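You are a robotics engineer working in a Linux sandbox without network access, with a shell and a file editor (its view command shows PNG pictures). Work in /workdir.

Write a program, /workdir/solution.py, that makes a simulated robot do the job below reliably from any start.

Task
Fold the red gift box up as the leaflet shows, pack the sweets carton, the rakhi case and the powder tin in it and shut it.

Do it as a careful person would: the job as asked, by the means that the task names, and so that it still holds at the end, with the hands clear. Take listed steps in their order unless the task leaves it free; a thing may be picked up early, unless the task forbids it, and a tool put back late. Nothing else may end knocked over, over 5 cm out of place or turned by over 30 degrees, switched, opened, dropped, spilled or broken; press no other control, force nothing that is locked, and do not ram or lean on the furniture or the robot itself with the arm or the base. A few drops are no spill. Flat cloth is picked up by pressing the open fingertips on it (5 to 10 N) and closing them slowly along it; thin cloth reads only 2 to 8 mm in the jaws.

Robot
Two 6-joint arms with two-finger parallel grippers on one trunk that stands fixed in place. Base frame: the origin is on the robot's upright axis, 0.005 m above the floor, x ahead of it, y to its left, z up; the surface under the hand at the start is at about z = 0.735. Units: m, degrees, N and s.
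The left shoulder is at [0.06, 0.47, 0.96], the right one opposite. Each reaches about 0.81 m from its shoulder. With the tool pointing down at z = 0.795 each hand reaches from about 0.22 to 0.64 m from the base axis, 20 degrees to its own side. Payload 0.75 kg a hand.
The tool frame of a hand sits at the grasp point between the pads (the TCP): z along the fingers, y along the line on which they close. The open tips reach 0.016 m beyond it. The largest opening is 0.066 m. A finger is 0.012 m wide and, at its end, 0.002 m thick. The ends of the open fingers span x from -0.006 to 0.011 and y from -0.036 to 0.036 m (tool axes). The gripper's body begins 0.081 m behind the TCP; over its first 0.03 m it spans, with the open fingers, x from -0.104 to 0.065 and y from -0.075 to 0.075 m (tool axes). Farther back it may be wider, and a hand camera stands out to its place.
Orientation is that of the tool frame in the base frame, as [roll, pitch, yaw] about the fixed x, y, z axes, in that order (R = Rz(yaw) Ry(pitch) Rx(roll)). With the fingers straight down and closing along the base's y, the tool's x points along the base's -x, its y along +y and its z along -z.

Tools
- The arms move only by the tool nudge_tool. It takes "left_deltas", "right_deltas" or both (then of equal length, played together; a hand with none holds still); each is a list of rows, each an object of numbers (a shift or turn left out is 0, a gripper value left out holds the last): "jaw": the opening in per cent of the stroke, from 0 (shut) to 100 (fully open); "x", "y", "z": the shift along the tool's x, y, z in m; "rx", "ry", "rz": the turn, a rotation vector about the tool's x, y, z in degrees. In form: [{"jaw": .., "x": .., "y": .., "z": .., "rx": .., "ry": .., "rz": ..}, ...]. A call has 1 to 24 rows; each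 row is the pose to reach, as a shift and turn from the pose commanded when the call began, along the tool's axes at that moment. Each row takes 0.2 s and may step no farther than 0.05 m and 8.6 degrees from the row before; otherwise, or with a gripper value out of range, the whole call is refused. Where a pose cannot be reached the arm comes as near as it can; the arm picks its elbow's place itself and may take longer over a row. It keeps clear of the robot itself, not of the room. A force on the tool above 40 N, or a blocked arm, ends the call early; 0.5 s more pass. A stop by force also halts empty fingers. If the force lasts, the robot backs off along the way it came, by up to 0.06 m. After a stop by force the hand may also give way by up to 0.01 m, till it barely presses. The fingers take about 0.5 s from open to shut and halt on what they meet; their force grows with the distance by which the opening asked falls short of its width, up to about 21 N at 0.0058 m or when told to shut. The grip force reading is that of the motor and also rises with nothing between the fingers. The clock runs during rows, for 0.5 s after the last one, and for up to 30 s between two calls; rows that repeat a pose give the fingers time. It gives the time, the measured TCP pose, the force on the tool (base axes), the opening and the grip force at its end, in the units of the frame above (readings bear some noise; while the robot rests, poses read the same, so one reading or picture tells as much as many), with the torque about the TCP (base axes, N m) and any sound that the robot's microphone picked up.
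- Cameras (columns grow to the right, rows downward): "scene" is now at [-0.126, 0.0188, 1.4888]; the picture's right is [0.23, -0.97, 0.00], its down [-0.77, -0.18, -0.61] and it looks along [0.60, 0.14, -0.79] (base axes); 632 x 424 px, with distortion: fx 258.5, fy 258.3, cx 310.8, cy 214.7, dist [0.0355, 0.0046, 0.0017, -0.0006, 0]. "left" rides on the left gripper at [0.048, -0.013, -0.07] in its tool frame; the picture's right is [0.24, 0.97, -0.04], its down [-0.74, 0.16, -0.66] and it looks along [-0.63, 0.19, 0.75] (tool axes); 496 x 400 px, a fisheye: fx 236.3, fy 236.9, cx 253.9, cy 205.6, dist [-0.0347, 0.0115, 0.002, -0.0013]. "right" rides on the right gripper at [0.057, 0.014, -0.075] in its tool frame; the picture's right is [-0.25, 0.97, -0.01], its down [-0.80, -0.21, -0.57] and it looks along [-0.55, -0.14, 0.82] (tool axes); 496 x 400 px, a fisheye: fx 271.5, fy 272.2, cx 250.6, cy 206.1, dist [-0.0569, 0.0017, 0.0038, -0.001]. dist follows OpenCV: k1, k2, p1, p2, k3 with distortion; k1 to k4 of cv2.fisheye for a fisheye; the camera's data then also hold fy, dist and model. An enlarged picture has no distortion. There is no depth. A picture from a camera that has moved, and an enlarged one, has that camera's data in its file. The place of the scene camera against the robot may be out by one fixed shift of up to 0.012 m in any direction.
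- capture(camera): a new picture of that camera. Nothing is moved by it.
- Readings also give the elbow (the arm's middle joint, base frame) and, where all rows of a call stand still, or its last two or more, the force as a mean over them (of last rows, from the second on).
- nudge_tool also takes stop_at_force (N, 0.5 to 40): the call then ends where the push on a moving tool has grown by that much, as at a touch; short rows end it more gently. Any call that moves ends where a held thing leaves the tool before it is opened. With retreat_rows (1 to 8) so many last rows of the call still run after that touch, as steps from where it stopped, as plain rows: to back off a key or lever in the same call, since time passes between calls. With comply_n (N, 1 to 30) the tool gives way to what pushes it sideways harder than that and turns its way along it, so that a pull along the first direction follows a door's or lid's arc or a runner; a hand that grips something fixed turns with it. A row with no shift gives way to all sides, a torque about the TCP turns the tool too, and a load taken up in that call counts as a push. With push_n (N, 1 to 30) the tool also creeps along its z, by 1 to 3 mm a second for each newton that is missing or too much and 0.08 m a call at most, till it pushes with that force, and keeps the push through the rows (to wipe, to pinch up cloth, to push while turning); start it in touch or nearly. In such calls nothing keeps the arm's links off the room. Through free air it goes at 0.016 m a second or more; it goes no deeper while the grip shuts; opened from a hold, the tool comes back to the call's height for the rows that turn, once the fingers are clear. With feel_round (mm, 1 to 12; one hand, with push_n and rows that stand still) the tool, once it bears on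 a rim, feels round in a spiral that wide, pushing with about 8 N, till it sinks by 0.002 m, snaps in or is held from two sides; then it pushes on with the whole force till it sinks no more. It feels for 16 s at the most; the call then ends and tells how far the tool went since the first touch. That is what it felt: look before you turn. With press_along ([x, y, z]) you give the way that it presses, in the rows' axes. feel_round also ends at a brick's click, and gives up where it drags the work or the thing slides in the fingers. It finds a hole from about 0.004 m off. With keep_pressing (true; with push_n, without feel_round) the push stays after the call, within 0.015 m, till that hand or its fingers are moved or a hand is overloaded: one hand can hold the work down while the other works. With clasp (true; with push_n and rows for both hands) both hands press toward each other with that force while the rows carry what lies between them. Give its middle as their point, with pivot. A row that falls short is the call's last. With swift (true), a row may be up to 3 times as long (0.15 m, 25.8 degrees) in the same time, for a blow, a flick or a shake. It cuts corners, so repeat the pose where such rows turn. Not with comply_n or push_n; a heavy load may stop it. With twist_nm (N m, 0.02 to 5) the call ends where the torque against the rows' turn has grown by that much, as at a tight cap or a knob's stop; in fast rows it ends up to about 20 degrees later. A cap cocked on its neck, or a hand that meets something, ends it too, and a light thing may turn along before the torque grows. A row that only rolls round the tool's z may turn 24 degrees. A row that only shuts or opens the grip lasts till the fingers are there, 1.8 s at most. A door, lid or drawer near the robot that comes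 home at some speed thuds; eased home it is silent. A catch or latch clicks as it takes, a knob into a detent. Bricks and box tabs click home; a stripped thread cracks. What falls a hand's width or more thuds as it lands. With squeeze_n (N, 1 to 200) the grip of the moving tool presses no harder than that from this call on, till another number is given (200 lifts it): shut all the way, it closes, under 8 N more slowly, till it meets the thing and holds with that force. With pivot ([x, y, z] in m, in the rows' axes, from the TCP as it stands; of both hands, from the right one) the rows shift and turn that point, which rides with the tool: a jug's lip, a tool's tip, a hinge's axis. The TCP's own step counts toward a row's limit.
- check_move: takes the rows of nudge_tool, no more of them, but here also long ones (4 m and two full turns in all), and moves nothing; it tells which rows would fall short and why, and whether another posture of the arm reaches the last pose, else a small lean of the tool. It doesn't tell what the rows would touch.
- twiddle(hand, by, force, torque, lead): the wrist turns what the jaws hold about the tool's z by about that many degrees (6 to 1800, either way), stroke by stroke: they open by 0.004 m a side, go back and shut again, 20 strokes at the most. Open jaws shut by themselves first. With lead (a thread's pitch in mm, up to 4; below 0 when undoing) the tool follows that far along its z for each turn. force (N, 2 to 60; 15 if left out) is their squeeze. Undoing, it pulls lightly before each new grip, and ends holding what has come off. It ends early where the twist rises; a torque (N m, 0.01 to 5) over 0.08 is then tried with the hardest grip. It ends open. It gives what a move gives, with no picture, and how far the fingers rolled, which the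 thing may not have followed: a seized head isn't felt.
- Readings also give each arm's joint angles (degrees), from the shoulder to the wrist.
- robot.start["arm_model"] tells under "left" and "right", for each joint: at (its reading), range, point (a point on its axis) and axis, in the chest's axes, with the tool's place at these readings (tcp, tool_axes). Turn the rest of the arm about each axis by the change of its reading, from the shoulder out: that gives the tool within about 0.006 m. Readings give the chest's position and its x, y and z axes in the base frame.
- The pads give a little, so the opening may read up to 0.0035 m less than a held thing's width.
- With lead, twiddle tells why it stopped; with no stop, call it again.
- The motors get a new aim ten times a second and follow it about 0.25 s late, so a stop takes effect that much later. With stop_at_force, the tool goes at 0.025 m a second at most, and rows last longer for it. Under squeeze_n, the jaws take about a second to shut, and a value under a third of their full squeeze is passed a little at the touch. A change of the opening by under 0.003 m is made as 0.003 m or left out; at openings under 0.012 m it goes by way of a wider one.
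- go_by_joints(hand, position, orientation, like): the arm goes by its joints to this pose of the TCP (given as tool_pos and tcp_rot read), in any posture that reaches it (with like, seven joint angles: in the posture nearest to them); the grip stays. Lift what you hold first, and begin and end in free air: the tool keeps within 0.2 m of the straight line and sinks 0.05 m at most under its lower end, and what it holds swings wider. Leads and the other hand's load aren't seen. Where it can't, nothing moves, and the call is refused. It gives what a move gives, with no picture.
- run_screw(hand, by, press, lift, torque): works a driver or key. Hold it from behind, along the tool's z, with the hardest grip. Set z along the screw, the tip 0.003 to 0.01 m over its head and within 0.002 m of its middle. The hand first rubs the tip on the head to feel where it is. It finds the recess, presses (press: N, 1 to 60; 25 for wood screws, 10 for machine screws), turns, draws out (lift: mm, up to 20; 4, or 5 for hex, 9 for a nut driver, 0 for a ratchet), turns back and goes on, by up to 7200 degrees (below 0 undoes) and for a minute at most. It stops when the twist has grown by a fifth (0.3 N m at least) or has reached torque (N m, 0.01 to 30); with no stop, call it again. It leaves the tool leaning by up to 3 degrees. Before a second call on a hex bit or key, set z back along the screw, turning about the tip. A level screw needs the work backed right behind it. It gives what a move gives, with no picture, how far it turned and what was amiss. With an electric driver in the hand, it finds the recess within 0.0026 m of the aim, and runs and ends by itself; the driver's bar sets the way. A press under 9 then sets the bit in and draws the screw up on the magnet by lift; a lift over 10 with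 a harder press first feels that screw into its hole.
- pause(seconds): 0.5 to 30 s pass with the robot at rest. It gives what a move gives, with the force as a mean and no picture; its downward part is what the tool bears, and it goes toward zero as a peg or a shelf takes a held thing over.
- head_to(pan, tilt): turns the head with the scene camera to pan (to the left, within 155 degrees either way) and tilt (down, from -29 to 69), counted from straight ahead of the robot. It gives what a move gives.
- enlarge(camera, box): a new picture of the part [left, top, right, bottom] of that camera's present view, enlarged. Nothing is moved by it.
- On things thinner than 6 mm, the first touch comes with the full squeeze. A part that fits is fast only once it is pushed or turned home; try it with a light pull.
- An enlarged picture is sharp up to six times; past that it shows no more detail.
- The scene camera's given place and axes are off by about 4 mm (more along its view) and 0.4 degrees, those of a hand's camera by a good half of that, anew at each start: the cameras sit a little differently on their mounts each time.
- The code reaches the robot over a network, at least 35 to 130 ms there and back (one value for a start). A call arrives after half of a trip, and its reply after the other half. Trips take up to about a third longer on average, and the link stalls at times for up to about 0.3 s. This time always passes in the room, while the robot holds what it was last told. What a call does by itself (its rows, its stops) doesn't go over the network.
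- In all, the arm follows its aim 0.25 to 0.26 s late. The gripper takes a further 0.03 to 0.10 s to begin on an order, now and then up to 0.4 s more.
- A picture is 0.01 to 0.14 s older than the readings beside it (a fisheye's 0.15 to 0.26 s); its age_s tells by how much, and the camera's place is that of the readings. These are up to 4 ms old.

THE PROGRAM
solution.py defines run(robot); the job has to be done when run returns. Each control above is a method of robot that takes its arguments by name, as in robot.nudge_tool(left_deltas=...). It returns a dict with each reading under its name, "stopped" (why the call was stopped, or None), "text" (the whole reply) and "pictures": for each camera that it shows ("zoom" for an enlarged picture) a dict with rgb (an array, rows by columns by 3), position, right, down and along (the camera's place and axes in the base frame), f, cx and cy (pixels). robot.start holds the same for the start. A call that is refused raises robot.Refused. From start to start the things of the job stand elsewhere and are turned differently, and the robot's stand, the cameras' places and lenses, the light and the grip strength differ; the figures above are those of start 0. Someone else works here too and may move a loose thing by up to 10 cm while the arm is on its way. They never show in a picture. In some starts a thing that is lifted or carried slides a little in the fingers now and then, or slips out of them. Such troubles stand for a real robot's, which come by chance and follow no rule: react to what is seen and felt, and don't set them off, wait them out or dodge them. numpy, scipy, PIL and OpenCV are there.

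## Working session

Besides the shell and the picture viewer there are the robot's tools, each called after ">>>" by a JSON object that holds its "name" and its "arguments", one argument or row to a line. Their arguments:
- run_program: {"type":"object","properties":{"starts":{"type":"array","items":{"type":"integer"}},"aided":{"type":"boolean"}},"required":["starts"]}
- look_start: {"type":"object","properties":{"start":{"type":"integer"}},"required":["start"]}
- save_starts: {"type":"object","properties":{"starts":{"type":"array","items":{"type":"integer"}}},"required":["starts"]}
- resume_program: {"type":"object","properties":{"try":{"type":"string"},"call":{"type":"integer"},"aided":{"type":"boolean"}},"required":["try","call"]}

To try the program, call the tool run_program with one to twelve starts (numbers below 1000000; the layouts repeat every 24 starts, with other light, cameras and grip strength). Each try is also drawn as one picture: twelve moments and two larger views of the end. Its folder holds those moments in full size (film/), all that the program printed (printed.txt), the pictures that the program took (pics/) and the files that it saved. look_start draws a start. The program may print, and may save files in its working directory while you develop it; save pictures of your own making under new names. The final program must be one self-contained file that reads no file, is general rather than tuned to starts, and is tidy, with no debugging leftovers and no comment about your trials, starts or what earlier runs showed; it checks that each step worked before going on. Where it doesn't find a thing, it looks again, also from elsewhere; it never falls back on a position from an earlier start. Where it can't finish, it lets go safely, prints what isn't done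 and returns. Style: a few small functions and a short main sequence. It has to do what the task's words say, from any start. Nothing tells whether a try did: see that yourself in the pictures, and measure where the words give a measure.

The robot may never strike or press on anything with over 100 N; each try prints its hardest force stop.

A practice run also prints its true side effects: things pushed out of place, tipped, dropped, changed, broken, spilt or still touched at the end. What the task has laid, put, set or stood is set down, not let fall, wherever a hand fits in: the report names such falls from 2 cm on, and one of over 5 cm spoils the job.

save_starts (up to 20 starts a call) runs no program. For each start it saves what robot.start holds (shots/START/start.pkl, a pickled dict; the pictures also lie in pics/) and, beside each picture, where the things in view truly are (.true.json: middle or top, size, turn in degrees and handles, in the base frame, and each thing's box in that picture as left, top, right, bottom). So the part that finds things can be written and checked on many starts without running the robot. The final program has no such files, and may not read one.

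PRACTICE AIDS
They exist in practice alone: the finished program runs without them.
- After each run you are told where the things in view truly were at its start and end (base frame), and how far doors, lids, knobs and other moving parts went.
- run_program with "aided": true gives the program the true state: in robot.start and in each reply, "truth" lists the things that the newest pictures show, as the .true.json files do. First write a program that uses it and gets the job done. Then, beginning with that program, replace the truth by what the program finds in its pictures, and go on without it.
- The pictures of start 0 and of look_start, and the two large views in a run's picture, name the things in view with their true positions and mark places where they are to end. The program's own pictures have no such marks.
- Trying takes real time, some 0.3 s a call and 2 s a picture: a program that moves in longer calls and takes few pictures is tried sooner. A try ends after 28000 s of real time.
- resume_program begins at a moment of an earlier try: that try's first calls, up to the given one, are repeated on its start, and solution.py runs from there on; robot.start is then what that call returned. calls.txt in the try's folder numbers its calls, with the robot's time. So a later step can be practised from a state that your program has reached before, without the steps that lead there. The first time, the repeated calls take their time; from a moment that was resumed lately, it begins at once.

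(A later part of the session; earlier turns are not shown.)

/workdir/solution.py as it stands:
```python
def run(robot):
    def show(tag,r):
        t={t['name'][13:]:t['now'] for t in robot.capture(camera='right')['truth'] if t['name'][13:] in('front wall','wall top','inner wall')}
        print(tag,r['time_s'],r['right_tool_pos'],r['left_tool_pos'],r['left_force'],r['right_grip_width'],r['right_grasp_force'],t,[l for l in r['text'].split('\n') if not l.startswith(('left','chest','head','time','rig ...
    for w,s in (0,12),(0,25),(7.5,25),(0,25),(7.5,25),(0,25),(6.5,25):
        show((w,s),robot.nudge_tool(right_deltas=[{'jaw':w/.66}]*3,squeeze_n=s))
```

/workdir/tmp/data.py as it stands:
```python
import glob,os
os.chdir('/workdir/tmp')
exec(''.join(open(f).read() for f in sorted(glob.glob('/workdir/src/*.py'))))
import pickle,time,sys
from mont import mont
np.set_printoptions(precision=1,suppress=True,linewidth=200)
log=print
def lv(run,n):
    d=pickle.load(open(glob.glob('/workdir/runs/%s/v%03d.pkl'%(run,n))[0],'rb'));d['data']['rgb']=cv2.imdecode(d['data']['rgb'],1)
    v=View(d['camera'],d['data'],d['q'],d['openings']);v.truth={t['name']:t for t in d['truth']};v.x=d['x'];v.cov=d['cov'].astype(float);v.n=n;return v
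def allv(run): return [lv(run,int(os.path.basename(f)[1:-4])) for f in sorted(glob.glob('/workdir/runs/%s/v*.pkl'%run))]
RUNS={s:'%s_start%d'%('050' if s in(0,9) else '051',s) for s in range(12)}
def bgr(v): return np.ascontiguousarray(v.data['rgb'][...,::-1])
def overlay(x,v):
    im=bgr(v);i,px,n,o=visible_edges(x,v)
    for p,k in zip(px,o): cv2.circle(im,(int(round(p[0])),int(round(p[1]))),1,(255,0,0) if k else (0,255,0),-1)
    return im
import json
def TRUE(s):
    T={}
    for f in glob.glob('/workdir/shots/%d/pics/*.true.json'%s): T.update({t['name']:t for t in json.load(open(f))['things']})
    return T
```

```bash
cd /workdir && cat src/e_work.py src/g_pack.py src/h_main.py dev/fake.py
```

```text
# ---------------------------------------------------------------- working on the box, with poses in its frame

# What a hand has to do: any one of some ways, each a list of poses, taken either way round; each later way costs a toll more.
Need = namedtuple("Need", "hand opening ways toll", defaults=[0])
SIDES = {"far side": pose((91, 0, CARD / 2), rot(-90 * Z)), "near side": pose((-91, 0, CARD / 2), rot(90 * Z))}
BEFORE = pose(-50 * Z)
DWELL = 7
STEEP = 43


def folded(angles):
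    return panel_frames(np.eye(4), angles)


def astride(point, opening=0, tilt=0):
    """Jaws that close along y, tilted about x, with the fingertip of lesser y on a point (the other for a negative opening)."""
    return pose(point, rot(X * tilt)) @ pose(Y * opening / 2, DOWN)


def slewed(way, yaws):
    """Variants of a way, with the hand turned about the vertical through its fingertips."""
    return [[about(T[:3, 3], Z * yaw) @ T for T in way] for yaw in yaws]


def choose(rig, need, boxes, other=None):
    """The way that leaves the most room with the box at some poses: its cramp and its poses."""
    ways = [[T @ flip for T in way] for way in need.ways for flip in FLIPS]
    cramps = [rig.cramp(need.hand, [box @ T for box in boxes for T in way], need.opening, other) + k // 2 * need.toll
              for k, way in enumerate(ways)]
    return min(cramps), ways[np.argmin(cramps)]


def best_way(rig, need, beside=()):
    """The poses of the way that leaves the most room, also to the other hand at some poses."""
    box = rig.belief.box
    return choose(rig, need, [box], rig.other_arm(need.hand, [box @ T for T in beside]))[1]


def follow(rig, hand, *path, push=(0, 0, 0), **options):
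    box = rig.belief.box
    rig.move(hand, *[box @ T for T in path], push=box[:3, :3] @ push, **options)


def approach(rig, hand, T, jaw, doubts=()):
    """Go to a pose in free air, and make sure from there that the box is still in its place."""
    rig.travel(hand, rig.belief.box @ T, jaw=jaw, rest=1)
    moved = rig.look(hand, doubts=doubts)
    require(moved < 40, "the box was moved")
    if moved > 8:
        follow(rig, hand, T)


def press(rig, need, force, beside=()):
    """Hold the box down; returns the hand's pose."""
    T = best_way(rig, need, beside)[0]
    approach(rig, need.hand, raised(T, 60), need.opening)
    follow(rig, need.hand, raised(T, 12))
    rig.settle(need.hand, 1.2)
    follow(rig, need.hand, T, step=4, push=-force * Z)
    return T


def side_grip(rig, name, y=0):
    """The pose for pinching a side that stands."""
    return pose(Y * y) @ SIDES[name] @ pose(R=rot(X * (rig.belief.angles[name] - 90))) @ astride(25 * Z)


def slide(rig, goal, grips):
    """Pinch a side and slide the box to another pose."""
    rig.park("left")
    grip = choose(rig, grips, [rig.belief.box, goal])[1][0]
    approach(rig, "right", raised(grip, 55), 36)
    follow(rig, "right", grip, step=15)
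    rig.grip("right", 0)
    start = rig.belief.box
    rig.belief.x[[0, 1, 5]] = *goal[:2, 3], bearing(goal[:3, 0])
    rig.move("right", *[blend(start, goal, t) @ raised(grip, 2) for t in np.linspace(0, 1, 5)], goal @ grip, step=10)
    rig.grip("right", 30)
    rig.withdraw("right", 70)
    rig.look("right", shift=10)


def make_room(rig, *needs):
    """If the hands would be cramped where the box is, and a side stands to take it by, slide it to a better place."""
    belief = rig.belief
    grips = Need("right", 36, [[side_grip(rig, name)] for name in SIDES if belief.angles[name] > STEEP])
    points = apply(inv(belief.box), edges_in_space(belief.x)[0][::3])
    borne = np.r_[PANELS["floor"][1], [(0, -200, 0), (0, points[:, 1].max(), 0)]]

    def clearances(box):
        return np.array([block.clearance(apply(box, points)) + 10 for block in [DECK, *rig.blocks.values()]]
                        + [rig.on_table(apply(box, borne)) + PLENTY])

    def moved(change):
        return belief.box @ pose([*change[:2], 0], rot(Z * change[2] / 3))

    def cost(change):
        lacking = np.maximum(PLENTY - clearances(belief.box), 0)
        passing = np.min([clearances(moved(t * change)) + (1 - t) * lacking for t in (1 / 3, 2 / 3, 1)], axis=0)
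        return 3 * shortfall(passing) + 10 * norm(change) + sum(choose(rig, need, [moved(change)])[0] for need in [grips, *needs])

    for _ in range(3 if grips.ways else 0):
        start = min(np.array(list(product((0, -70, 50), (0, -60, 60), (0, -60, 60)))), key=cost)
        best = minimize(cost, start, method="Nelder-Mead", options={"initial_simplex": start + 25 * np.eye(4, 3), "maxfev": 70})
        if best.fun > 0.7 * cost(np.zeros(3)) - 1500:
            return
        slide(rig, moved(best.x), grips)


def ramp(start, end, n=12):
    """States of the creases on the way from one to another."""
    return [start | {name: start[name] + t * (end[name] - start[name]) for name in end} for t in np.linspace(0, 1, n)]


def crease(rig, hand, name, grip, peak, rest):
    """Carry a pinched panel until its creases are overbent, let them take a set, bring it back to about that and let go."""
    angles = rig.belief.angles
    for key in rest:
        rig.belief.expect(key, rest[key], 8)
    follow(rig, hand, *[folded(state)[name] @ grip for state in ramp(angles, peak)], step=10)
    rig.wait(DWELL)
    follow(rig, hand, *[folded(state)[name] @ grip for state in ramp(angles | peak, rest, 6)], step=12)
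    rig.grip(hand, 26)
    rig.withdraw(hand, 60)


def bending(name, grips, angles, peak):
    frames = [folded(state)[name] for state in ramp(angles, peak, 6)]
    return Need("right", 20, [[frames[0] @ grip @ BEFORE] + [T @ grip for T in frames] for grip in grips])


def bend(rig, name, grips, peak, rest):
    """Pinch a panel that stands free at one of some grips, given on the flat blank, and crease it."""
    def panel():
        return folded(rig.belief.angles)[name]

    grip = inv(panel()) @ best_way(rig, bending(name, grips, rig.belief.angles, peak))[1]
    approach(rig, "right", panel() @ grip @ BEFORE, 32)
    follow(rig, "right", panel() @ grip @ pose(-35 * Z), panel() @ grip, step=15)
    rig.grip("right", 0, 10)
    crease(rig, "right", name, grip, peak, rest)
    rig.look("right", doubts=[name])


# ---------------------------------------------------------------- packing

SLOTS = {"sweets carton": (0, -34, CARD), "rakhi case": (-30, 29, CARD), "powder tin": (36, 28, CARD)}
FINGER_GAP = 4
EASY = 10000


def obstacles(rig, name):
    """The box's standing panels and the other gifts, as blocks."""
    panels = [Block(T @ pose((corners.min(0) + corners.max(0)) / 2), np.ptp(corners, axis=0))
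              for T, (parent, corners) in zip(rig.belief.frames.values(), PANELS.values()) if parent]
    return panels + [rig.blocks[other] for other in GIFTS if other != name]


def turns(name):
    return [pose(R=rot(Z * angle)) for angle in range(0, 360, GIFTS[name].symmetry or 45)]


def holds(rig, name, frame):
    """For each hand and lean, the roomiest pose that holds a gift at a place: its cramp, and the pose."""
    blocks, opening, best = obstacles(rig, name), min(66, rig.blocks[name].size[1] + 2 * FINGER_GAP), {}
    for hand, lean in product(HANDS, (0, 12, -12, 25, -25, 40, -40)):
        options = []
        for turn in turns(name):
            T = frame @ turn @ pose(Z * (4 + abs(lean) / 15), attitude(0, lean))
            centres, radii = arm_balls(hand, joints(hand, T), opening)
            room = min((block.distance(centres) - radii).min() for block in blocks)
            options.append((rig.cramp(hand, [T, raised(T, 65)]) + shortfall(3 * room + 8) + 20 * abs(lean), T))
        best[hand, lean] = min(options, key=lambda option: option[0])
    return best


def transfer(starts, ends):
    """The best hold to carry a gift with from one place to another: cramp, hand and the poses at both."""
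    key = min(starts, key=lambda key: starts[key][0] + ends[key][0])
    return starts[key][0] + ends[key][0], key[0], starts[key][1], ends[key][1]


def free_places(rig, name):
    """Some places for a gift, wholly on the board or wholly on the table, that are in easy reach of both hands."""
    size, board, places = rig.blocks[name].size, rig.blocks["board"], []
    blocks = obstacles(rig, name) + [rig.blocks["leaflet"]]
    rim = outline(GIFTS["rakhi case"], size)[0][::4]
    for point, yaw in product(grid(range(260, 560, 20), np.arange(-220, 200, 20)).reshape(-1, 3), range(0, GIFTS[name].symmetry or 1, 45)):
        frame = pose(ground(rig, point, name), rot(Z * yaw))
        points = apply(frame, rim)
        edge = board.distance(points, 2)
        if (edge.max() < 0 or edge.min() > 14) and rig.on_table(points[::4]) > 0:
            room = min(block.distance(points + 12 * Z).min() for block in blocks)
            stretch = max(norm((point - SHOULDER[hand])[:2]) - reach for hand, reach in (("right", 540), ("left", 620)))
            places += [(max(stretch, 0) - 3 * min(room, 35), frame)] * bool(room > 12)
    chosen = []
    for _, frame in sorted(places, key=lambda place: place[0]):
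        if all(norm((frame - other)[:3, 3]) + norm(rotvec(inv(frame) @ other)) > 50 for other in chosen):
            chosen.append(frame)
    return chosen[:6]


def plan_transfer(rig, name):
    """The next move of a gift, straight into its slot if that is easy, else to a place from which it is, and its cramp."""
    starts, ends = holds(rig, name, rig.blocks[name].frame), holds(rig, name, rig.belief.box @ pose(SLOTS[name]))
    plans = [transfer(starts, ends)]
    if plans[0][0] > min(cramp for cramp, _ in ends.values()) + 4000:
        for between in (holds(rig, name, frame) for frame in free_places(rig, name)):
            cramp, *move = transfer(starts, between)
            plans.append((cramp + transfer(between, ends)[0] + 2500, *move))
    cramp, *move = min(plans, key=lambda plan: plan[0])
    return cramp, name, *move


def carry(rig, name, hand, end):
    """Carry a gift to a pose of the hand, no higher than it has to be to pass over what lies on the way."""
    start, radius = rig.aimed(hand), norm(rig.blocks[name].size[:2]) / 2 + 25
    path, edges = rig.across(hand, start, end, 20), edges_in_space(rig.belief.x)[0]
    walls = edges[edges[:, 2] < rig.belief.x[2] + WALL + 5]
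    for T in path:
        T[2, 3] = walls[norm(walls[:, :2] - T[:2, 3], axis=1) < radius, 2].max(initial=rig.belief.x[2] + 28) + 19
    rig.move(hand, *path, step=21)
    rig.settle(hand, 1.2)
    rig.move(hand, raised(end, 8), step=12)
    rig.move(hand, raised(end, -1), step=3)


def move_gift(rig, name, hand, start, end):
    """Pick a gift up, after a close look at it, and set it down elsewhere."""
    seen = rig.blocks[name]
    rig.park(HANDS[hand == "left"])
    rig.travel(hand, raised(start @ pose(-50 * Z), 25), jaw=66, rest=2)
    require(sight(rig, name, rig.view(hand), seen.frame[:3, 3], 16), f"the {name} was moved")
    frame = max((rig.blocks[name].frame @ turn for turn in turns(name)), key=lambda T: np.vdot(T[:3, :3], seen.frame[:3, :3]))
    frame[2, 3] = seen.frame[2, 3]
    start, width = frame @ inv(seen.frame) @ start, seen.size[1]
    rig.move(hand, raised(start, 24), jaw=min(66, width + 3 * FINGER_GAP))
    rig.settle(hand)
    now, share = refine(rig.belief.x, rig.view(hand), GIFTS[name], rig.blocks[name])
    require(share > 0.4 and norm((now.frame - frame)[:2, 3]) < 7, f"the {name} was moved")
    rig.move(hand, start, step=6)
    require(abs(rig.grip(hand, 0, 7) - width) < 7, f"the fingers missed the {name}")
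    try:
        carry(rig, name, hand, end)
    except Failed:
        if abs(rig.grip(hand, 0, 7) - width) < 7:
            carry(rig, name, hand, start)
        raise
    rig.grip(hand, min(66, width + 2 * FINGER_GAP), 7)
    rig.move(hand, raised(end, 70), step=15, rest=1)
    rig.blocks[name] = Block(end @ inv(start) @ frame, seen.size)


def look_into_box(rig, name, point, reach):
    """Whether the right hand's camera shows a gift near a point of the box's floor, from one side or, past any glare, another."""
    rig.park("left")
    for azimuth in 90, 20:
        approach(rig, "right", best_way(rig, Need("right", 66, [[pose(100 * Z, attitude(azimuth, 0))]]))[0], 66)
        if sight(rig, name, rig.view("right"), apply(rig.belief.box, point), reach):
            return True
    return False


PACKING = Need("right", 66, [[pose(slot, attitude(0, 0)) for slot in SLOTS.values()]])


def in_slot(rig, name):
    return norm(apply(inv(rig.belief.box), rig.blocks[name].frame[:3, 3]) - SLOTS[name]) < 12


def find_again(rig, name):
    require(in_slot(rig, name) and look_into_box(rig, name, SLOTS[name], 16) or find_gift(rig, name)
            or look_into_box(rig, name, Z * CARD, 70), f"the {name} isn't in sight")


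def draw_nearer(rig, name):
    """Reach over a gift with slanting fingers and draw it toward the nearer shoulder."""
    block = rig.blocks[name]
    middle = apply(block.frame, Z * (block.size[2] - 10))
    hand = min(HANDS, key=lambda side: norm(middle - SHOULDER[side]))
    out = unit((middle - SHOULDER[hand]) * [1, 1, 0])
    ahead = middle + np.outer(range(100), out)
    poses = [pose(ahead[block.distance(ahead) < 22][-1], attitude(bearing(out), 48)) @ flip for flip in FLIPS]
    behind = min(poses, key=lambda T: rig.cramp(hand, [T]))
    rig.park(HANDS[hand == "left"])
    rig.travel(hand, raised(behind, 30), jaw=28)
    rig.settle(hand, 1.2)
    rig.move(hand, behind, pose(-90 * out) @ behind, step=6)
    rig.move(hand, pose(-80 * out + 40 * Z) @ behind)


def pack(rig):
    """Bring the gifts into their slots, by way of a place between the hands if need be; one that is hard to get at goes last."""
    for _ in range(12):
        waiting, plans = [name for name in GIFTS if not in_slot(rig, name)], []
        if not waiting:
            return
        rig.look()
        make_room(rig, PACKING)
        for name in waiting:
            if all(cramp > EASY for cramp, *_ in plans):
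                find_again(rig, name)
                plans.append(plan_transfer(rig, name))
        _, name, hand, start, end = min(plans, key=lambda plan: plan[0])
        if min(rig.margins(hand, start)) < 0:
            draw_nearer(rig, name)
        else:
            move_gift(rig, name, hand, start, end)
        find_again(rig, name)
    raise Failed("the gifts aren't all in their places")


# ---------------------------------------------------------------- the job

STEPS = [("find the box and the gifts", survey, []),
         ("raise the sides", raise_sides, list(SIDES)),
         ("bring the box between the hands", bring_in_left, []),
         ("turn the front ears in", lambda rig: turn_ears(rig, "front", ON_INNER_WALL), ["far front ear", "near front ear"]),
         ("raise and lock the front wall", lock_front, ["front", "inner", "front", "inner"]),
         ("turn the back ears in", lambda rig: turn_ears(rig, "back", ON_RIM), ["far back ear", "near back ear"]),
         ("raise the back wall and crease the lid", crease_lid, ["back", "lid", "flap", *WING_GRIPS]),
         ("pack the gifts", pack, []),
         ("shut the lid", shut, ["lid", "back", "lid", "flap"])]


def attempt(rig, step, creases):
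    """Do a step; after a mishap let go, look at the creases that it works on, and try again. Returns the last complaint, if any."""
    complaint = None
    for _ in range(7):
        try:
            if complaint and rig.table is not None:
                rig.belief.expect("pitch", 0, 0.01)
                for name in creases:
                    rig.belief.expect(name, rig.belief.angles[name], 15)
                rig.look(doubts=creases, shift=10)
            return step(rig)
        except (Failed, rig.robot.Refused) as mishap:
            complaint = str(mishap)
            let_go(rig)
    return complaint


def run(robot):
    rig = Rig(robot)
    for k, (_, step, creases) in enumerate(STEPS):
        if complaint := attempt(rig, step, creases):
            print(f"Stopped because {complaint}. Not done:", "; ".join(what for what, _, _ in STEPS[k:]))
            return
    let_go(rig)
    print("The box is folded, packed and shut.")
"""Dry run: a perfect robot without physics or pictures, to check reach and margins. usage: fake.py layouts..."""
import sys,traceback
sys.path.insert(0,'/workdir/tmp');exec(open('/workdir/tmp/data.py').read())
WHY=['q2lo','q1','q2hi','q4','q35','reach','table','deck']
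def layout(s):
    f='/workdir/tmp/layout%d.pkl'%s
    if not os.path.exists(f):
        V=allv(RUNS[s]);x=V[-1].x;v=V[0];B={'leaflet':find_leaflet(x,v)}
        for n,k in GIFTS.items(): B[n]=refine(x,v,k,spot(x,v,k,np.array([500,0,x[2]+9]),450))[0]
        B['board']=spot(x,v,BOARD,B['rakhi case'].frame[:3,3]-9*Z,90)
        pickle.dump((x,{k:(b.frame,b.size) for k,b in B.items()}),open(f,'wb'))
    x,B=pickle.load(open(f,'rb'));return x,{k:Block(*b) for k,b in B.items()}
class Fake:
    class Refused(Exception): pass
    start=pickle.load(open('/workdir/shots/0/start.pkl','rb'))
def send(rig,hand,rows,**o):
    T=chain(hand,rig.aim[hand])[0]@pose(-TCP_TO_TIP);r=rig.reply
    r[hand+'_tool_pos']=T[:3,3]/1000;r[hand+'_tcp_rot']=Rotation.from_matrix(T[:3,:3]).as_euler('xyz',degrees=True)
    other=rig.other_arm(hand);m=[];names=[f.name for f in traceback.extract_stack()[2:-1] if f.name not in('follow','move','<lambda>')]
    for C,j in rows:
        if j is not None: r[hand+'_grip_width']=max(j,1.4,rig.blocks[rig.gift].size[1] if 'move_gift' in names else 0)/1000
        q=joints(hand,C);q=q+sag_and_friction(hand,q,rig.push[hand])[0];T=true_tip(rig.belief.x,hand,q)
        m.append(min(zip(rig.margins(hand,T,rig.opening(hand),other),WHY+list(rig.blocks)+['arm'])))
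        if 'travel' in names or 'move_gift' in names:
            c,rad=arm_balls(hand,joints(hand,T),rig.opening(hand));m.append((min((b.distance(c)-rad).min() for b in obstacles(rig,'')[:14])+4,'BOX'))
    if min(m)[0]<LIM:
        k=(hand[0],min(m)[1],'/'.join(names[-3:]));TIGHT[k]=min(TIGHT.get(k,99),round(min(m)[0]))
    rig.command[hand]=rows[-1][0];rig.t+=len(rows)*.2+.6;rig.heard='click click'
Rig.send=send;Rig.look=lambda *a,**k:1;Rig.wait=lambda r,s:setattr(r,'t',r.t+s);Rig.view=lambda *a,**k:None
Rig.home=lambda r,h:(r.restart(h,PARK[h]),r.aim.update({h:joints(h,PARK[h])}),r.send(h,[(PARK[h],None)]))
def calibrate(rig,hand):
    for p in LOOKOUTS[hand]: rig.travel(hand,lookout(rig,hand,*p),jaw=66,rest=2)
    rig.park(hand)
def sight(rig,name,view,point,reach): rig.gift=name;return norm(rig.blocks[name].frame[:3,3]-point)<reach
find_gift=lambda rig,n:setattr(rig,'gift',n) or [rig.park(h) for h in HANDS]
_refine=refine
def refine(x,v,k,b): return _refine(x,v,k,b) if v else (b,1)
likeliest=lambda *a:(0,0);Rig.overview=lambda r:None
_s,_mg=slide,move_gift
def slide(rig,goal,g): _s(rig,goal,g);OUT.append('%s>%s'%(traceback.extract_stack()[-3].name,rig.belief.x[[0,1,5]].round().astype(int)))
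def move_gift(rig,n,h,a,b): _mg(rig,n,h,a,b);OUT.append('%s:%s%.0f%s'%(n[-4:],h[0],np.degrees(np.arccos(-a[2,2]*.99999)),'' if norm(in_box(rig,n)-SLOTS[n])<12 else b[:2,3].round().astype(int)))
LIM=0
_pt,_dn=plan_transfer,draw_nearer
def plan_transfer(rig,n):
    p=_pt(rig,n);OUT.append('(%s%.0f)'%(n[0],p[0]/1000));return p
def draw_nearer(rig,n):
    _dn(rig,n);b=rig.blocks[n];p=b.frame[:3,3];h=min(HANDS,key=lambda h:norm(p-SHOULDER[h]));p-=70*unit((p-SHOULDER[h])*[1,1,0]);OUT.append('DRAW')
def dry(tag,x,B):
    global TIGHT,OUT
    TIGHT={};OUT=[];rig=Rig(Fake());rig.reply=dict(rig.reply);rig.t=0;rig.belief.x=x;rig.blocks=B;t=time.time()
    rig.table=cv2.convexHull(np.float32(np.r_[edges_in_space(x)[0],B['board'].footprint(),B['leaflet'].footprint()][:,:2]))
    OUT.append(str(x[[0,1,5]].round().astype(int)))
    for h in HANDS: rig.home(h)
    calibrate(rig,'right')
    try:
        for w,step,_ in STEPS[1:]: step(rig)
    except Failed as e: OUT.append('FAILED %s'%e)
    print(tag,*OUT,'t=%.0f cpu=%.0f'%(rig.t,time.time()-t));print('    ','; '.join('%s %s %s %d'%(*k,v) for k,v in TIGHT.items()),flush=True)
if __name__=='__main__':
    for s in sys.argv[1:]: dry(s,*layout(int(s)))
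```

```bash
cd /workdir && cat src/f_fold.py; cat dev/e1.py dev/devtools.py; cat rs dry lg mk
```

```text
# ---------------------------------------------------------------- folding

WALL = 52


def rocking(name, y, inset, tilt, opening=66, height=0):
    """Jaws astride a side, with the inner fingertip on the floor, some way in from the crease."""
    return pose(Y * y) @ SIDES[name] @ astride((0, -inset, CARD / 2 + height), opening, tilt)


def stroking(name, angle):
    if angle > STEEP:
        return Need("right", 50, [[rocking(name, y, 26, 40 * t, 66 - 50 * t) for t in np.linspace(0, 1, 5)] for y in (0, -40, 40)], 600)
    return Need("right", 50, [[rocking(name, y, 3, tilt, 50) for tilt in np.linspace(0, most, 5)]
                              for most, y in product((43, 36, 29), (0, -48, 48))], 1200)


def rock_side(rig, name, angle, way):
    """Pin the floor with one fingertip and rock the hand about it, so that the other finger takes a side up by its edge.

    A low side is squeezed so that its edge doesn't slip; a steep one is pushed on past upright."""
    extent, most, steep = WALL * np.cos(np.radians(angle)), min(lean_of(way[-1]), 36 + angle), angle > STEEP
    inset = min(35, 59 - extent) if steep else max(3, 7 - angle / 4)
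    at, wide, down = partial(rocking, name, way[0][1, 3], inset), inset + extent + 7, -22 * Z
    rig.belief.expect(name, 86 if steep else 0.85 * angle + most / 2, 10)
    follow(rig, "right", at(-1.9, wide, 45 + angle / 2), at(-1.9, wide, 12), jaw=wide)
    follow(rig, "right", at(-1.9, wide, 5), step=5)
    rig.settle("right")
    follow(rig, "right", at(-1.9, wide), step=3, push=down)
    if steep:
        follow(rig, "right", at(24, inset + 19), at(most, 0.55 * inset), step=3, push=down, jaw=[inset + 19, 0.55 * inset], squeeze=9)
    else:
        path = [at(tilt, wide - 7 - tilt / 8) for tilt in np.r_[-1.9, -1.9:-0.1:10j, 2:14:5j, 17:most:7j]]
        follow(rig, "right", *path, step=4, push=down, jaw=wide - 18, squeeze=7)
    rig.wait(DWELL if steep else 4)
    rig.grip("right", rig.opening("right") + 4, 9)
    follow(rig, "right", at(min(most, 35), wide), step=4, push=down, jaw=[wide], squeeze=9)
    follow(rig, "right", at(min(most, 35), wide, 25))


def raise_sides(rig):
    def angle():
        return max(0, rig.belief.angles[name])

    for name in sorted(SIDES, key=lambda side: choose(rig, stroking(side, 0), [rig.belief.box])[0]):
        for _ in range(14):
            make_room(rig, stroking(name, angle()))
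            approach(rig, "right", raised(best_way(rig, stroking(name, angle()))[0], 45 + angle() / 2), 66, [name])
            if angle() > 82:
                break
            try:
                rock_side(rig, name, angle(), best_way(rig, stroking(name, angle())))
            except Failed:
                let_go(rig)
        require(angle() > 76, f"the {name} doesn't stay up")


def ear_grips(name):
    side, end = np.sign(PANELS[name][1][2, :2])
    return [pose((122 * side, 118 * end, CARD / 2), np.c_[side * Y, -Z, -side * X] @ rot(Y * lean * side * end)) for lean in (20, 0)]


def ear_needs(rig, end):
    return {name: bending(name, ear_grips(name), rig.belief.angles, {name: 145}) for name in (f"far {end} ear", f"near {end} ear")}


def turn_ears(rig, end, hold):
    """Turn the two ears at one end in, to a little under a right angle, while the left hand holds the box."""
    needs = ear_needs(rig, end)
    make_room(rig, hold._replace(ways=hold.ways[:3]), *needs.values())
    rig.park("right")
    press(rig, hold, 14, [raised(T, height) for need in needs.values() for T in best_way(rig, need) for height in (0, 55)])
    for name in needs:
        side = PANELS[name][0]
        for peak in 143, 152, 160:
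            if rig.belief.angles[name] < 74:
                bend(rig, name, ear_grips(name), {name: peak, side: 90}, {name: 85, side: rig.belief.angles[side]})
        require(74 <= rig.belief.angles[name], f"the {name} doesn't stay in")
    rig.park("left")


def front_point(front, slope, radius, below=0, x=-50):
    """A point of the inner wall, which has some slope, when the front wall is raised by an angle."""
    return np.array([x, 74.5, CARD / 2]) + rot(X * front) @ Y * 57 + rot(X * slope) @ [0, radius, -below]


def holding_inner_wall(front, slope):
    return astride(front_point(front, slope, 29), 0, slope - 90)


def rolled(angle):
    return about(91 * X, Y * angle)


ROLL = 28
ON_INNER_WALL = Need("left", 0, [[pose((x, 168, CARD), attitude(azimuth, lean, roll))]
                                 for x, lean, azimuth, roll in product((0, -65, 65), (30, 18), (-75, -100, -50), (0, 90, 45))])
TAKING_INNER_WALL = Need("left", 56, [[rolled(ROLL) @ astride((-50, 160, 3), 0, -58), holding_inner_wall(0, slope),
                                       holding_inner_wall(72, slope - 11)] for slope in (73, 65, 57)], 6000)
ON_FLOOR = Need("right", 66, [[astride((x, -105, CARD), 66)] for x in (-35, -15)])


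def lifting(rig):
    return Need("right", 36, [[rolled(angle) @ side_grip(rig, "near side", -20) for angle in (0, ROLL)]])


def bring_in_left(rig):
    """Bring the box to where both hands can work on its front, and calibrate the left arm there."""
    make_room(rig, TAKING_INNER_WALL, ON_FLOOR, lifting(rig), *ear_needs(rig, "front").values())
    rig.park("right")
    calibrate(rig, "left")


def take_inner_wall(rig):
    """The right hand lifts the box by its near side, so that the left one can pinch the inner wall and set the box down by it."""
    belief, grip = rig.belief, best_way(rig, lifting(rig))[0]
    approach(rig, "right", raised(grip, 55), 36)
    follow(rig, "right", grip, step=15)
    rig.grip("right", 0)
    follow(rig, "right", *[rolled(angle) @ grip for angle in np.linspace(0, ROLL, 5)], step=10)
    try:
        beneath = best_way(rig, TAKING_INNER_WALL)[0]
        rig.travel("left", belief.box @ pose(60 * Y) @ beneath, jaw=56)
        follow(rig, "left", beneath, step=15)
        follow(rig, "left", rolled(ROLL) @ astride((-50, 157, 12), 0, -58), step=5, jaw=[22])
        require(rig.grip("left", 0, 14) > 0.4, "the left hand missed the inner wall")
    except Failed:
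        follow(rig, "left", pose((0, 60, 30)) @ inv(belief.box) @ rig.aimed("left"), jaw=50)
        follow(rig, "right", rolled(ROLL / 2) @ grip, grip, step=10)
        raise
    rig.grip("right", 30)
    rig.withdraw("right", 50)
    follow(rig, "left", rolled(ROLL / 2) @ holding_inner_wall(0, 45), holding_inner_wall(0, 50), step=8)
    for name, angle in ("front", 2), ("rim", 2), ("inner", 45):
        belief.expect(name, angle, 2)
    rig.look(shift=10)


def raise_front(rig):
    """Carry the front wall up by the inner wall, so that it stays part way up."""
    if rig.belief.angles["front"] < 24:
        make_room(rig, TAKING_INNER_WALL, ON_FLOOR, lifting(rig))
        take_inner_wall(rig)
        press(rig, ON_FLOOR, 20)
        grip = astride(((inv(rig.belief.box) @ rig.aimed("left"))[0, 3], 160.4, CARD / 2), 0, -90)
        slope = 90 - lean_of(choose(rig, TAKING_INNER_WALL, [rig.belief.box])[1][1])
        follow(rig, "left", folded({"inner": slope})["inner"] @ grip, step=5, rest=12)
        rig.belief.expect("inner", slope - 3, 5)
        crease(rig, "left", "inner", grip, {"front": 72, "rim": 0, "inner": slope - 83}, {"front": 40, "rim": 0, "inner": slope - 58})
        rig.look("left", doubts=["front"])
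    require(rig.belief.angles["front"] >= 24, "the front wall doesn't stay up")


def curling(front, slope, radius):
    """Pose and opening with the upper fingertip behind the inner wall and the lower one outside the front wall."""
    point = front_point(front, slope, radius, 1, -62)
    opening = max(10, (77.5 - point[1]) / np.cos(np.radians(40)))
    return astride(point, opening, -40), opening


def on_rim(x, lean, pitch=0):
    """Shut fingers that lie aslant on the front wall's rim, with the box pitched up on its front edge."""
    return astride([x, 60.25, -4.5] + rot(-X * pitch) @ Z * 53.5, 0, -lean)


CURL, CURL_OPENINGS = zip(*[curling(*stage) for stage in (
    (21, 21, 56), (28, 28, 40), (50, 70, 39), (66, 98, 39), (78, 128, 37), (83, 155, 34), (85, 178, 31), (86, 195, 29))])
ROLLING = Need("left", 44, slewed(CURL, (12, 24)))
CLAMPING = Need("right", 34, [[astride((62, 45, z), 34) for z in (95, 25, 14)]])
ON_CREST = Need("left", 0, slewed([raised(on_rim(-62, 48), 2)], (12, 24)))
ON_RIM = Need("left", 0, slewed([on_rim(-20, 52)], (0, 12, -12)) + slewed([on_rim(-45, 52)], (0, 12, 24)))


def latch(rig):
    """With the rolled wall pinched and pressed down, ease the pinch until the tabs spring into their slots."""
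    crest = press(rig, ON_CREST, 10)
    for force, opening in product((26, 30, 20, 33), (7, 7.5, 6.5)):
        follow(rig, "left", crest, step=4, push=-force * Z, rest=3)
        rig.grip("right", opening)
        if rig.heard.count("click") > 1:
            return
        rig.grip("right", 0)
    require("click" in rig.heard, "the inner wall's tabs don't click home")


def lock_front(rig):
    """Push the front wall up, roll the inner wall over the ears and click its tabs home."""
    belief = rig.belief
    raise_front(rig)
    make_room(rig, ROLLING, ON_FLOOR, CLAMPING, ON_CREST)
    if not norm(rig.push["right"]):
        press(rig, ON_FLOOR, 20)
    curl = best_way(rig, ROLLING, best_way(rig, CLAMPING, CURL[-1:]))
    clamp = best_way(rig, CLAMPING, curl[-1:])
    approach(rig, "left", raised(curl[0], 10), 30)
    follow(rig, "left", *curl, jaw=CURL_OPENINGS, step=7)
    rig.travel("right", belief.box @ clamp[0], jaw=34)
    rig.settle("right", 1.2)
    rig.heard = ""
    follow(rig, "right", clamp[1], step=6)
    follow(rig, "left", pose((0, 5, 10)) @ curl[-1], pose((0, 50, 50)) @ curl[-1])
    rig.grip("right", rig.grip("right", 0) + 4)
    follow(rig, "right", clamp[2], step=4)
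    rig.grip("right", 0)
    belief.x[:3] = apply(belief.box, -10 * Y)
    for name, angle in TRAY.items():
        belief.expect(name, angle, 1)
    latch(rig)
    rig.park("left")
    rig.grip("right", 26)
    rig.withdraw("right", 90)
    rig.look("right", doubts=["front"])
    require(belief.angles["front"] > 84, "the front wall sprang open")


TRAY = {name: 89.7 for name in ("front", "rim", "inner", *SIDES, "far front ear", "near front ear")}
FLAP_GRIP = pose((0, -293, CARD / 2), attitude(90, 90, -90))
PITCH = 18
LID_PEAK = {"back": 90, "lid": 30, "flap": 0}
TAKING_FLAP = Need("right", 50, [[pose((0, -290, 85), attitude(90, 55, -90)), folded({"back": 50, "lid": 17})["flap"] @ FLAP_GRIP,
                                  folded(LID_PEAK)["flap"] @ FLAP_GRIP]])
WING_GRIPS = {name: [pose((122 * s, -234, CARD / 2), attitude(90 + s * lean, 90, 90)) for lean in (20, 35)]
              for name, s in (("far wing", 1), ("near wing", -1))}
WINGS = [bending(name, grips, {"back": 37, "lid": 16, name: 0}, {name: 146}) for name, grips in WING_GRIPS.items()]


def raise_back(rig):
    """The left hand tips the tray on its front edge, so that the right one can pinch the flap and raise the back wall by it."""
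    def pitch(*angles):
        for angle in angles:
            shift = (on_rim(0, 0, angle) - on_rim(0, 0))[:3, 3]
            follow(rig, "left", pose(shift) @ rim, step=3, push=rot(-X * (max(angle, 3) - 3)) @ Z * -15)

    belief = rig.belief
    if belief.angles["back"] < 24:
        make_room(rig, ON_RIM, TAKING_FLAP, *WINGS)
        rig.travel("right", belief.box @ pose((0, -80, 45)) @ best_way(rig, TAKING_FLAP)[0], jaw=50)
        rim = press(rig, ON_RIM, 15)
        pitch(PITCH / 3, PITCH * 2 / 3, PITCH)
        for name, angle in ("pitch", PITCH - 2), ("back", -3), ("lid", -1), ("flap", -1), ("far wing", 0), ("near wing", 0):
            belief.expect(name, angle + belief.angles.get(name, 0), 3)
        rig.look("right")
        R = attitude(90, 55, -90)
        end = apply(inv(belief.box) @ belief.frames["flap"], (0, -313.3, CARD / 2))
        belief.expect("pitch", 0, 0.01)
        require(end[2] > 45, "the tray didn't tip")
        follow(rig, "right", pose(end - 25 * R[:, 2], R), pose(end + 20 * R[:, 2], R), step=15)
        rig.grip("right", 0, 12)
        for name, angle in ("back", 25), ("lid", 8), ("flap", 5):
            belief.expect(name, angle, 3)
        follow(rig, "right", folded(belief.angles)["flap"] @ FLAP_GRIP, step=12)
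        pitch(PITCH / 2, 0)
        crease(rig, "right", "flap", FLAP_GRIP, LID_PEAK, {"back": 42, "lid": 17, "flap": 0})
        rig.look("right", doubts=["back"])
    require(belief.angles["back"] >= 24, "the back wall doesn't stay up")


def crease_lid(rig):
    """Fold the lid's wings and its flap in."""
    belief = rig.belief
    raise_back(rig)
    for name, enough in [("far wing", 78), ("near wing", 78), ("flap", 52)]:
        for more in 0, 8, 16:
            if belief.angles[name] < enough:
                if not norm(rig.push["left"]):
                    make_room(rig, ON_RIM, *WINGS)
                    press(rig, ON_RIM, 15)
                lid = {key: belief.angles[key] for key in ("back", "lid")}
                if name == "flap":
                    bend(rig, name, [pose((20, -298, CARD / 2), attitude(90, 90, 90))],
                         {key: angle - 4 for key, angle in lid.items()} | {name: 108 + more}, lid | {name: 63})
                else:
                    bend(rig, name, WING_GRIPS[name], {name: 147 + more}, lid | {name: 87})
        require(belief.angles[name] >= enough, f"the {name} doesn't stay in")
    rig.park("left")


def tucking(back, lid, flap, x=50):
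    """Open jaws that span the lid's corner, one fingertip on the flap and the other finger on the lid."""
    point = apply(folded({"back": back, "lid": lid, "flap": flap})["flap"], (x, -296, 0))
    return astride(point, -58, min(50, 180 - back - lid - np.degrees(np.arcsin(27 * np.sin(np.radians(flap)) / 58))))


def on_lid(lid, tilt):
    return astride(apply(folded({"back": 90, "lid": lid})["lid"], (50, -212, 0)), 58, tilt)


LID_DOWN = 176.5
TIP_ON_RIM = Need("left", 0, [[pose((-76, 71, 53.5), attitude(azimuth, 36, 90))] for azimuth in (-60, -45)])
SHUTTING = Need("right", 58, [[tucking(37, 16, 60), tucking(72, 32, 65), tucking(89, 60, 100), tucking(89, 78, 106), on_lid(90, 0)]])


def tuck(rig):
    """Carry the lid over by its corner, so that the wings slip in; bend the flap in behind the front wall; push the lid down."""
    def now():
        return [rig.belief.angles[name] for name in ("back", "lid", "flap")]

    make_room(rig, TIP_ON_RIM, SHUTTING)
    way = best_way(rig, SHUTTING._replace(ways=[[tucking(*now()), *SHUTTING.ways[0]]]), TIP_ON_RIM.ways[0])
    approach(rig, "right", way[0] @ pose(-70 * Z), 58)
    rim = press(rig, TIP_ON_RIM, 12, way)
    back, lid, flap = now()
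    stages = [(back, lid, flap), (54, 24, flap + 5), (72, 32, flap + 5), (82, 37, flap + 5), (89, 42, 75), (90, 48, 88),
              (90, 54, 100), (89, 60, 110), (88, 65, 114), (88, 71, 114), (87, 76, 113), (89, 78, 106)]
    path = [tucking(*stage) for stage in stages if sum(stage[:2]) >= back + lid]
    follow(rig, "right", path[0] @ pose(-40 * Z))
    for name in "back", "lid", "flap", *WING_GRIPS, "far back ear", "near back ear":
        rig.belief.expect(name, 89, 6 if name in ("back", "lid", "flap") else 2)
    follow(rig, "right", *path, on_lid(78, 15), step=8)
    follow(rig, "left", raised(rim, 7), pose((-30, 60, 47)) @ rim)
    follow(rig, "right", on_lid(90, 0), step=5, rest=3)
    rig.withdraw("right", 90)
    rig.park("left")


def shut(rig):
    """Shut the lid, and see that it stays down with nothing sticking out."""
    belief = rig.belief
    if belief.angles["lid"] < 30:
        crease_lid(rig)
    if belief.angles["back"] + belief.angles["lid"] <= LID_DOWN:
        tuck(rig)
    rig.look("right", doubts=["lid", "flap"])
    require(belief.angles["back"] + belief.angles["lid"] > LID_DOWN, "the lid doesn't stay down")
    views = [rig.overview(), rig.view("right")]
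    for name in "flap", *WING_GRIPS:
        require(likeliest(belief.x, name, range(0, 56, 3), views)[1] < 30, f"the {name} is outside the box")

RESUME,LASTSTEP,TRIES=None,4,1
_let,_grip,_slide,_wait=let_go,Rig.grip,slide,Rig.wait
def let_go(rig):
    import sys
    e=sys.exc_info()
    if e[1]:
        log('MISHAP',e[1],[f.name for f in traceback.extract_tb(e[2])][1:]);MIS.extend([1]*('rock_side' not in str(traceback.extract_tb(e[2]))));save(rig,'mishap')
        if len(MIS)>=TRIES: tr(rig,'end','scene','');raise StopIteration
    _let(rig)
MIS=[]
def grip2(rig,h,w,*a):
    r=_grip(rig,h,w,*a);c=traceback.extract_stack()[-2].name
    if w==0 or c in('latch','lock_front'): log(' grip',c,h[0],w,fing(rig,h))
    if c in('latch','lock_front'): tr(rig,'',h,'front','rim','inner')
    return r
def slide(rig,g,*a): log(' slide',g[:2,3],'%.0f'%bearing(g[:3,0]));_slide(rig,g,*a)
def wait2(rig,t): _wait(rig,t);log(' wait',fing(rig));tr(rig,'peak','scene',*[n for n,c in zip(CREASES,np.diag(rig.belief.cov)[FOLDS]) if c>30])
Rig.grip,Rig.wait=grip2,wait2
TRACE={'lock_front':('front','rim','inner','far side','near side','far front ear','near front ear')}
_send=Rig.send
def send2(rig,h,*a,**k):
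    _send(rig,h,*a,**k);st=[f for f in traceback.extract_stack() if f.name not in('send2','send0','move','follow','travel','withdraw')][-1]
    if st.name in TRACE: log(' .',h[0],fing(rig,h));tr(rig,'','scene',*TRACE[st.name]);save(rig)
Rig.send=send2
def run(robot):
    rig=load(robot,'/workdir/runs/%s/state%d.pkl'%RESUME[:2]) if RESUME else Rig(Spy(robot))
    with suppress(StopIteration):
        for k,(w,step,creases) in list(enumerate(STEPS))[RESUME[2] if RESUME else 0:LASTSTEP+1]:
            if c:=attempt(rig,step,creases): print('stopped',w,c);return
            save(rig,'next step %d'%(k+1))
        let_go(rig);tr(rig,'end','scene','')
import pickle,time,traceback
np.set_printoptions(precision=1,suppress=True,linewidth=200)
TN={'front wall':'front','wall top':'rim','inner wall':'inner','back wall':'back','lid':'lid','lid flap':'flap'}
for a,b in(('left','far'),('right','near')):
    for c,d in(('side','side'),('front ear','front ear'),('back ear','back ear'),('lid wing','wing')): TN[a+' '+c]=b+' '+d
def log(*a):
    with open('log.txt','a') as f: print(*a,file=f)
def truth_of(r):
    A={TN[t['name'][13:]]:t['now'] for t in r.get('truth',[]) if t['name'][13:] in TN}
    b=[t for t in r.get('truth',[]) if t['name']=='red gift box']
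    return A,(b and (*[round(1000*c) for c in b[0]['centre']],round(wrap(b[0]['yaw']+180)),b[0]['tilt']))
def overlay(x,v):
    im=np.ascontiguousarray(v.data['rgb'][...,::-1]);i,px,n,o=visible_edges(x,v)
    for p,k in zip(px,o): im[int(round(p[1])),int(round(p[0]))]=(255,0,0) if k else (0,255,0)
    return im
class Spy:
    def __init__(s,r): s.r=r;s.start=r.start;s.Refused=r.Refused;s.last=r.start;s.n=0
    def __getattr__(s,k):
        def f(**a):
            s.n+=1;s.last=r=getattr(s.r,k)(**a)
            for l in r['text'].split('\n'):
                if any(w in l for w in('sound','heard','click','thud','short','stopp','microph')): log('  !!',s.n,l[:160])
            return r
        return f
def slim(v): return {k:w for k,w in v.__dict__.items() if k!='rgb'}
def fat(d): return View(d['camera'],d['data'],d['q'],d['openings'])
def save(rig,tag=''):
    d={k:v for k,v in rig.__dict__.items() if k not in('robot','belief','wide','blocks','reply')}
    pickle.dump(d|{'x':rig.belief.x,'cov':rig.belief.cov,'w':rig.wide and slim(rig.wide),'b':{k:(b.frame,b.size) for k,b in rig.blocks.items()}},open('state%d.pkl'%rig.robot.n,'wb'))
    if tag: log('== saved',rig.robot.n,tag,'t=%.0f'%rig.reply['time_s'])
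def load(robot,path):
    rig=Rig(Spy(robot));d=pickle.load(open(path,'rb'));rig.belief.x=d.pop('x');rig.belief.cov=d.pop('cov');rig.wide=fat(d.pop('w'));rig.blocks={k:Block(*b) for k,b in d.pop('b',{}).items()};rig.__dict__.update(d)
    rig.robot.n=int(path.split('state')[-1][:-4]);return rig
def fing(rig,h='right'):
    T=inv(rig.belief.box)@rig.tip(h);j=rig.opening(h);p=apply(T,[(0,j/2,0),(0,-j/2,0)])
    return '%s %s w%.1f F%.1f %s'%(p[0],p[1],j,rig.reply[h+'_grasp_force'],np.round(rig.reply[h+'_force']).astype(int))
def tr(rig,tag,cam,*names):
    rig.overview() if cam=='scene' else rig.view(cam)
    A,b=truth_of(rig.robot.last);log('  ',rig.robot.n,tag,{k:round(A[k]) for k in CREASES if k in A and (k in names or names==('',))},b)
_look,_view,_update=Rig.look,Rig.view,Belief.update
TRUTHS,SHARES,LAST=[],[],{}
def view2(rig,*a):
    v=_view(rig,*a);v.truth=rig.robot.last.get('truth',[]);v.x=rig.belief.x.copy();v.cov=rig.belief.cov.astype('f4');TRUTHS.append(truth_of(rig.robot.last))
    d=slim(v);d['data']=dict(d['data'],rgb=cv2.imencode('.png',d['data']['rgb'])[1]);pickle.dump(d,open('v%03d.pkl'%rig.robot.n,'wb'));return v
def update2(b,*a):
    s=_update(b,*a);SHARES.append(round(float(s),2));return s
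def look2(rig,*cams,**k):
    TRUTHS.clear();SHARES.clear();bel=rig.belief
    try: return _look(rig,*cams,**k)
    finally:
        A={};b=None
        for a,bb in TRUTHS: A.update(a);b=bb or b
        show=[n for n,v in bel.angles.items() if abs(v-LAST.get(n,0))>3 or abs(A.get(n,v)-v)>4];LAST.update({n:bel.angles[n] for n in show})
        save(rig);log('   look',rig.robot.n,*SHARES,bel.x[[0,1,5]],b or '',' '.join('%s %.0f/%s'%(n,bel.angles[n],A.get(n,'?')) for n in show))
Rig.look,Rig.view,Belief.update=look2,view2,update2
_send0=Rig.send
def send0(rig,h,rows,**k):
    d=dict(h=h,cmd=rows[-1][0],aim=rig.aim[h].copy(),push=rig.push[h].copy(),heading=rig.heading[h].copy(),bias=rig.bias[h].copy(),prev=rows[-2][0] if len(rows)>1 else rig.command[h],fn=[f.name for f in traceback.extract_stack()[-7:-1]])
    try: _send0(rig,h,rows,**k)
    finally:
        with open('moves.pkl','ab') as f: pickle.dump(d|dict(n=rig.robot.n,q=rig.q(h),r={k[len(h)+1:]:v for k,v in rig.reply.items() if k.startswith(h)}),f)
Rig.send=send0
#!/bin/bash
# rs run state step [laststep] [tries]  |  rs - [laststep] [tries]
if [ "$1" = "-" ]; then l="RESUME,LASTSTEP,TRIES=None,${2:-99},${3:-1}"; else l="RESUME,LASTSTEP,TRIES=('$1',$2,$3),${4:-99},${5:-1}"; fi
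sed -i "1s/.*/$l/" dev/e1.py; ./mk dev/e1.py
#!/bin/bash
cd /workdir; (OMP_NUM_THREADS=1 python3 dev/fake.py $1 > tmp/f1.txt 2>&1 &  OMP_NUM_THREADS=1 python3 dev/fake.py $2 > tmp/f2.txt 2>&1; wait); cat tmp/f1.txt tmp/f2.txt | sed 's/  */ /g;s/\[ /[/g'
#!/bin/bash
d=$(ls -d runs/${1}*|tail -1); cat $d/log.txt | sed "s/'//g;s/front ear/fe/g;s/back ear/be/g;s/side/s/g;s/near /n/g;s/far /f/g;s/: / /g;s/  */ /g"
#!/bin/bash
cat src/*.py dev/devtools.py "$@" > solution.py; python3 -c "import ast;ast.parse(open('/workdir/solution.py').read());exec(open('/workdir/solution.py').read())"
```

```bash
cd /workdir && sed -i 's/norm(in_box(rig,n)-SLOTS\[n\])<12/in_slot(rig,n)/' dev/fake.py && time ./dry "0 3 5 6" "7 8 9 11"
```

```text
0 [388 -143 10] raise_sides>[374 -243 -11] raise_sides>[400 -243 -13] bring_in_left>[388 -223 -8] raise_back>[436 -195 -9] (s2) rton:l0[300 -40] (s0) rton:r0 (r2) case:l0[280 -20] (r0) case:r0 (p4) tin:l0[280 20] (p1) tin:r0 t=852 cpu=40
 r q1 slide/approach/travel -41; r q1 make_room/slide/slide -64; r q1 slide/slide/grip -63; r q1 slide/slide/withdraw -41; r q2lo raise_sides/approach/travel -8
3 [375 -228 13] raise_sides>[448 -227 11] raise_sides>[443 -214 -1] bring_in_left>[398 -227 1] lock_front>[406 -230 -7] raise_back>[426 -193 -9] (s2) rton:l0[340 -20] (s0) rton:r0 (r2) case:l0[300 -20] (r0) case:r0 (p6) tin:l12[280 -40] (p3) tin:r12 t=867 cpu=41
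 r deck make_room/slide/slide -40; r deck slide/slide/grip -40
5 [457 -98 20] raise_sides>[445 -143 15] raise_sides>[437 -134 3] bring_in_left>[457 -232 32] turn_ears>[472 -234 43] raise_front>[456 -197 31] lock_front>[461 -180 28] turn_ears>[464 -194 22] raise_back>[452 -194 -6] pack>[461 -188 -5] (s2) rton:l0[320 -20] (s0) rton:r0 (r2) case:l0[320 -20] (r0) case:r0 (p5) tin:l0[320 0] (p2) tin:r12 tuck>[454 -185 -2] t=946 cpu=48
 r q1 turn_ears/bend/crease -20; r q1 bend/crease/grip -20; r q1 bend/crease/withdraw -42; r q2lo bend/approach/travel -10; r q4 turn_ears/bend/crease -5; r q4 bend/crease/grip -4; l q4 lock_front/raise_front/take_inner_wall -15; l BOX crease_lid/park/travel 0
6 [383 -213 -42] raise_sides>[361 -242 -5] raise_sides>[404 -242 -6] bring_in_left>[395 -227 -4] lock_front>[399 -229 -8] raise_back>[306 -275 9] (s2714) (r8) case:l12[280 -20] (s2714) (r5) case:r25 pack>[318 -268 8] (s2716) (p3) tin:l0[280 -40] (s2716) (r48) (p0) tin:r0 (s2719) (r56) case:r12 (s2738) DRAW (s28) rton:l25[280 -40] (s24) rton:r12 tuck>[331 -271 -7] t=956 cpu=52
 r q4 calibrate/travel -9; r q1 slide/slide/withdraw -29; r q2lo raise_sides/approach/travel -5; r BOX pack/move_gift/move_gift -6; r BOX move_gift/move_gift/grip -3; l q4 pack/draw_nearer/draw_nearer -26; l q4 find_again/park/travel -18
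7 [367 -302 15] raise_sides>[453 -300 -2] raise_sides>[452 -278 -12] bring_in_left>[393 -266 1] bring_in_left>[362 -260 11] lock_front>[373 -254 -10] turn_ears>[368 -255 -8] raise_back>[415 -174 -6] (s4) rton:r25[420 -180] (s0) rton:r0 (r2) case:r25 (p8) tin:r40[400 -20] (p1) tin:r0 t=885 cpu=45
 r q4 calibrate/travel -8; r deck raise_sides/rock_side -6; r deck make_room/slide/slide -48; r deck slide/slide/grip -48; r arm turn_ears/bend/crease -6; l BOX turn_ears/park/travel 0
8 [392 -196 -14] raise_sides>[375 -259 -10] raise_sides>[397 -265 -13] bring_in_left>[356 -256 1] lock_front>[371 -255 -9] turn_ears>[359 -248 -5] raise_back>[329 -288 1] (s3) rton:l12[340 -80] (s0) rton:r0 (r3) case:l12[320 -60] (r0) case:r0 (p6) tin:r12 tuck>[335 -287 -7] t=888 cpu=42
 r q2lo slide/approach/travel -8; r q1 make_room/slide/slide -29; r q1 slide/slide/grip -29; r q1 slide/slide/withdraw -26; r q2lo raise_sides/approach/travel -6; r arm turn_ears/bend/crease -5; l BOX turn_ears/park/travel 0
9 [403 -357 -12] raise_sides>[444 -353 -16] bring_in_left>[370 -322 6] lock_front>[394 -251 -16] turn_ears>[398 -241 -7] raise_back>[379 -277 -5] (s4217) (r2) case:r25 (s77) (p3) tin:r12 pack>[386 -270 -5] (s9) rton:l12[440 0] (s6) rton:r12 t=832 cpu=40
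 r q4 calibrate/travel -7; r deck make_room/slide/slide -23; r deck slide/slide/grip -20; r arm turn_ears/bend -7; r arm turn_ears/bend/grip -7; r arm turn_ears/bend/crease -21; r arm bend/crease/grip -11; l arm turn_ears/park/travel -21
11 [453 -258 -6] bring_in_left>[410 -249 -1] lock_front>[409 -238 -7] turn_ears>[404 -240 -5] raise_back>[427 -189 -8] (s4) rton:r25[420 -180] (s0) rton:r0 (r3) case:l12[440 0] (r0) case:r12 (p6) tin:l40[440 0] (p2) tin:r12 t=881 cpu=40
 
real	3m2.325s
user	5m47.280s
sys	0m0.774s
```

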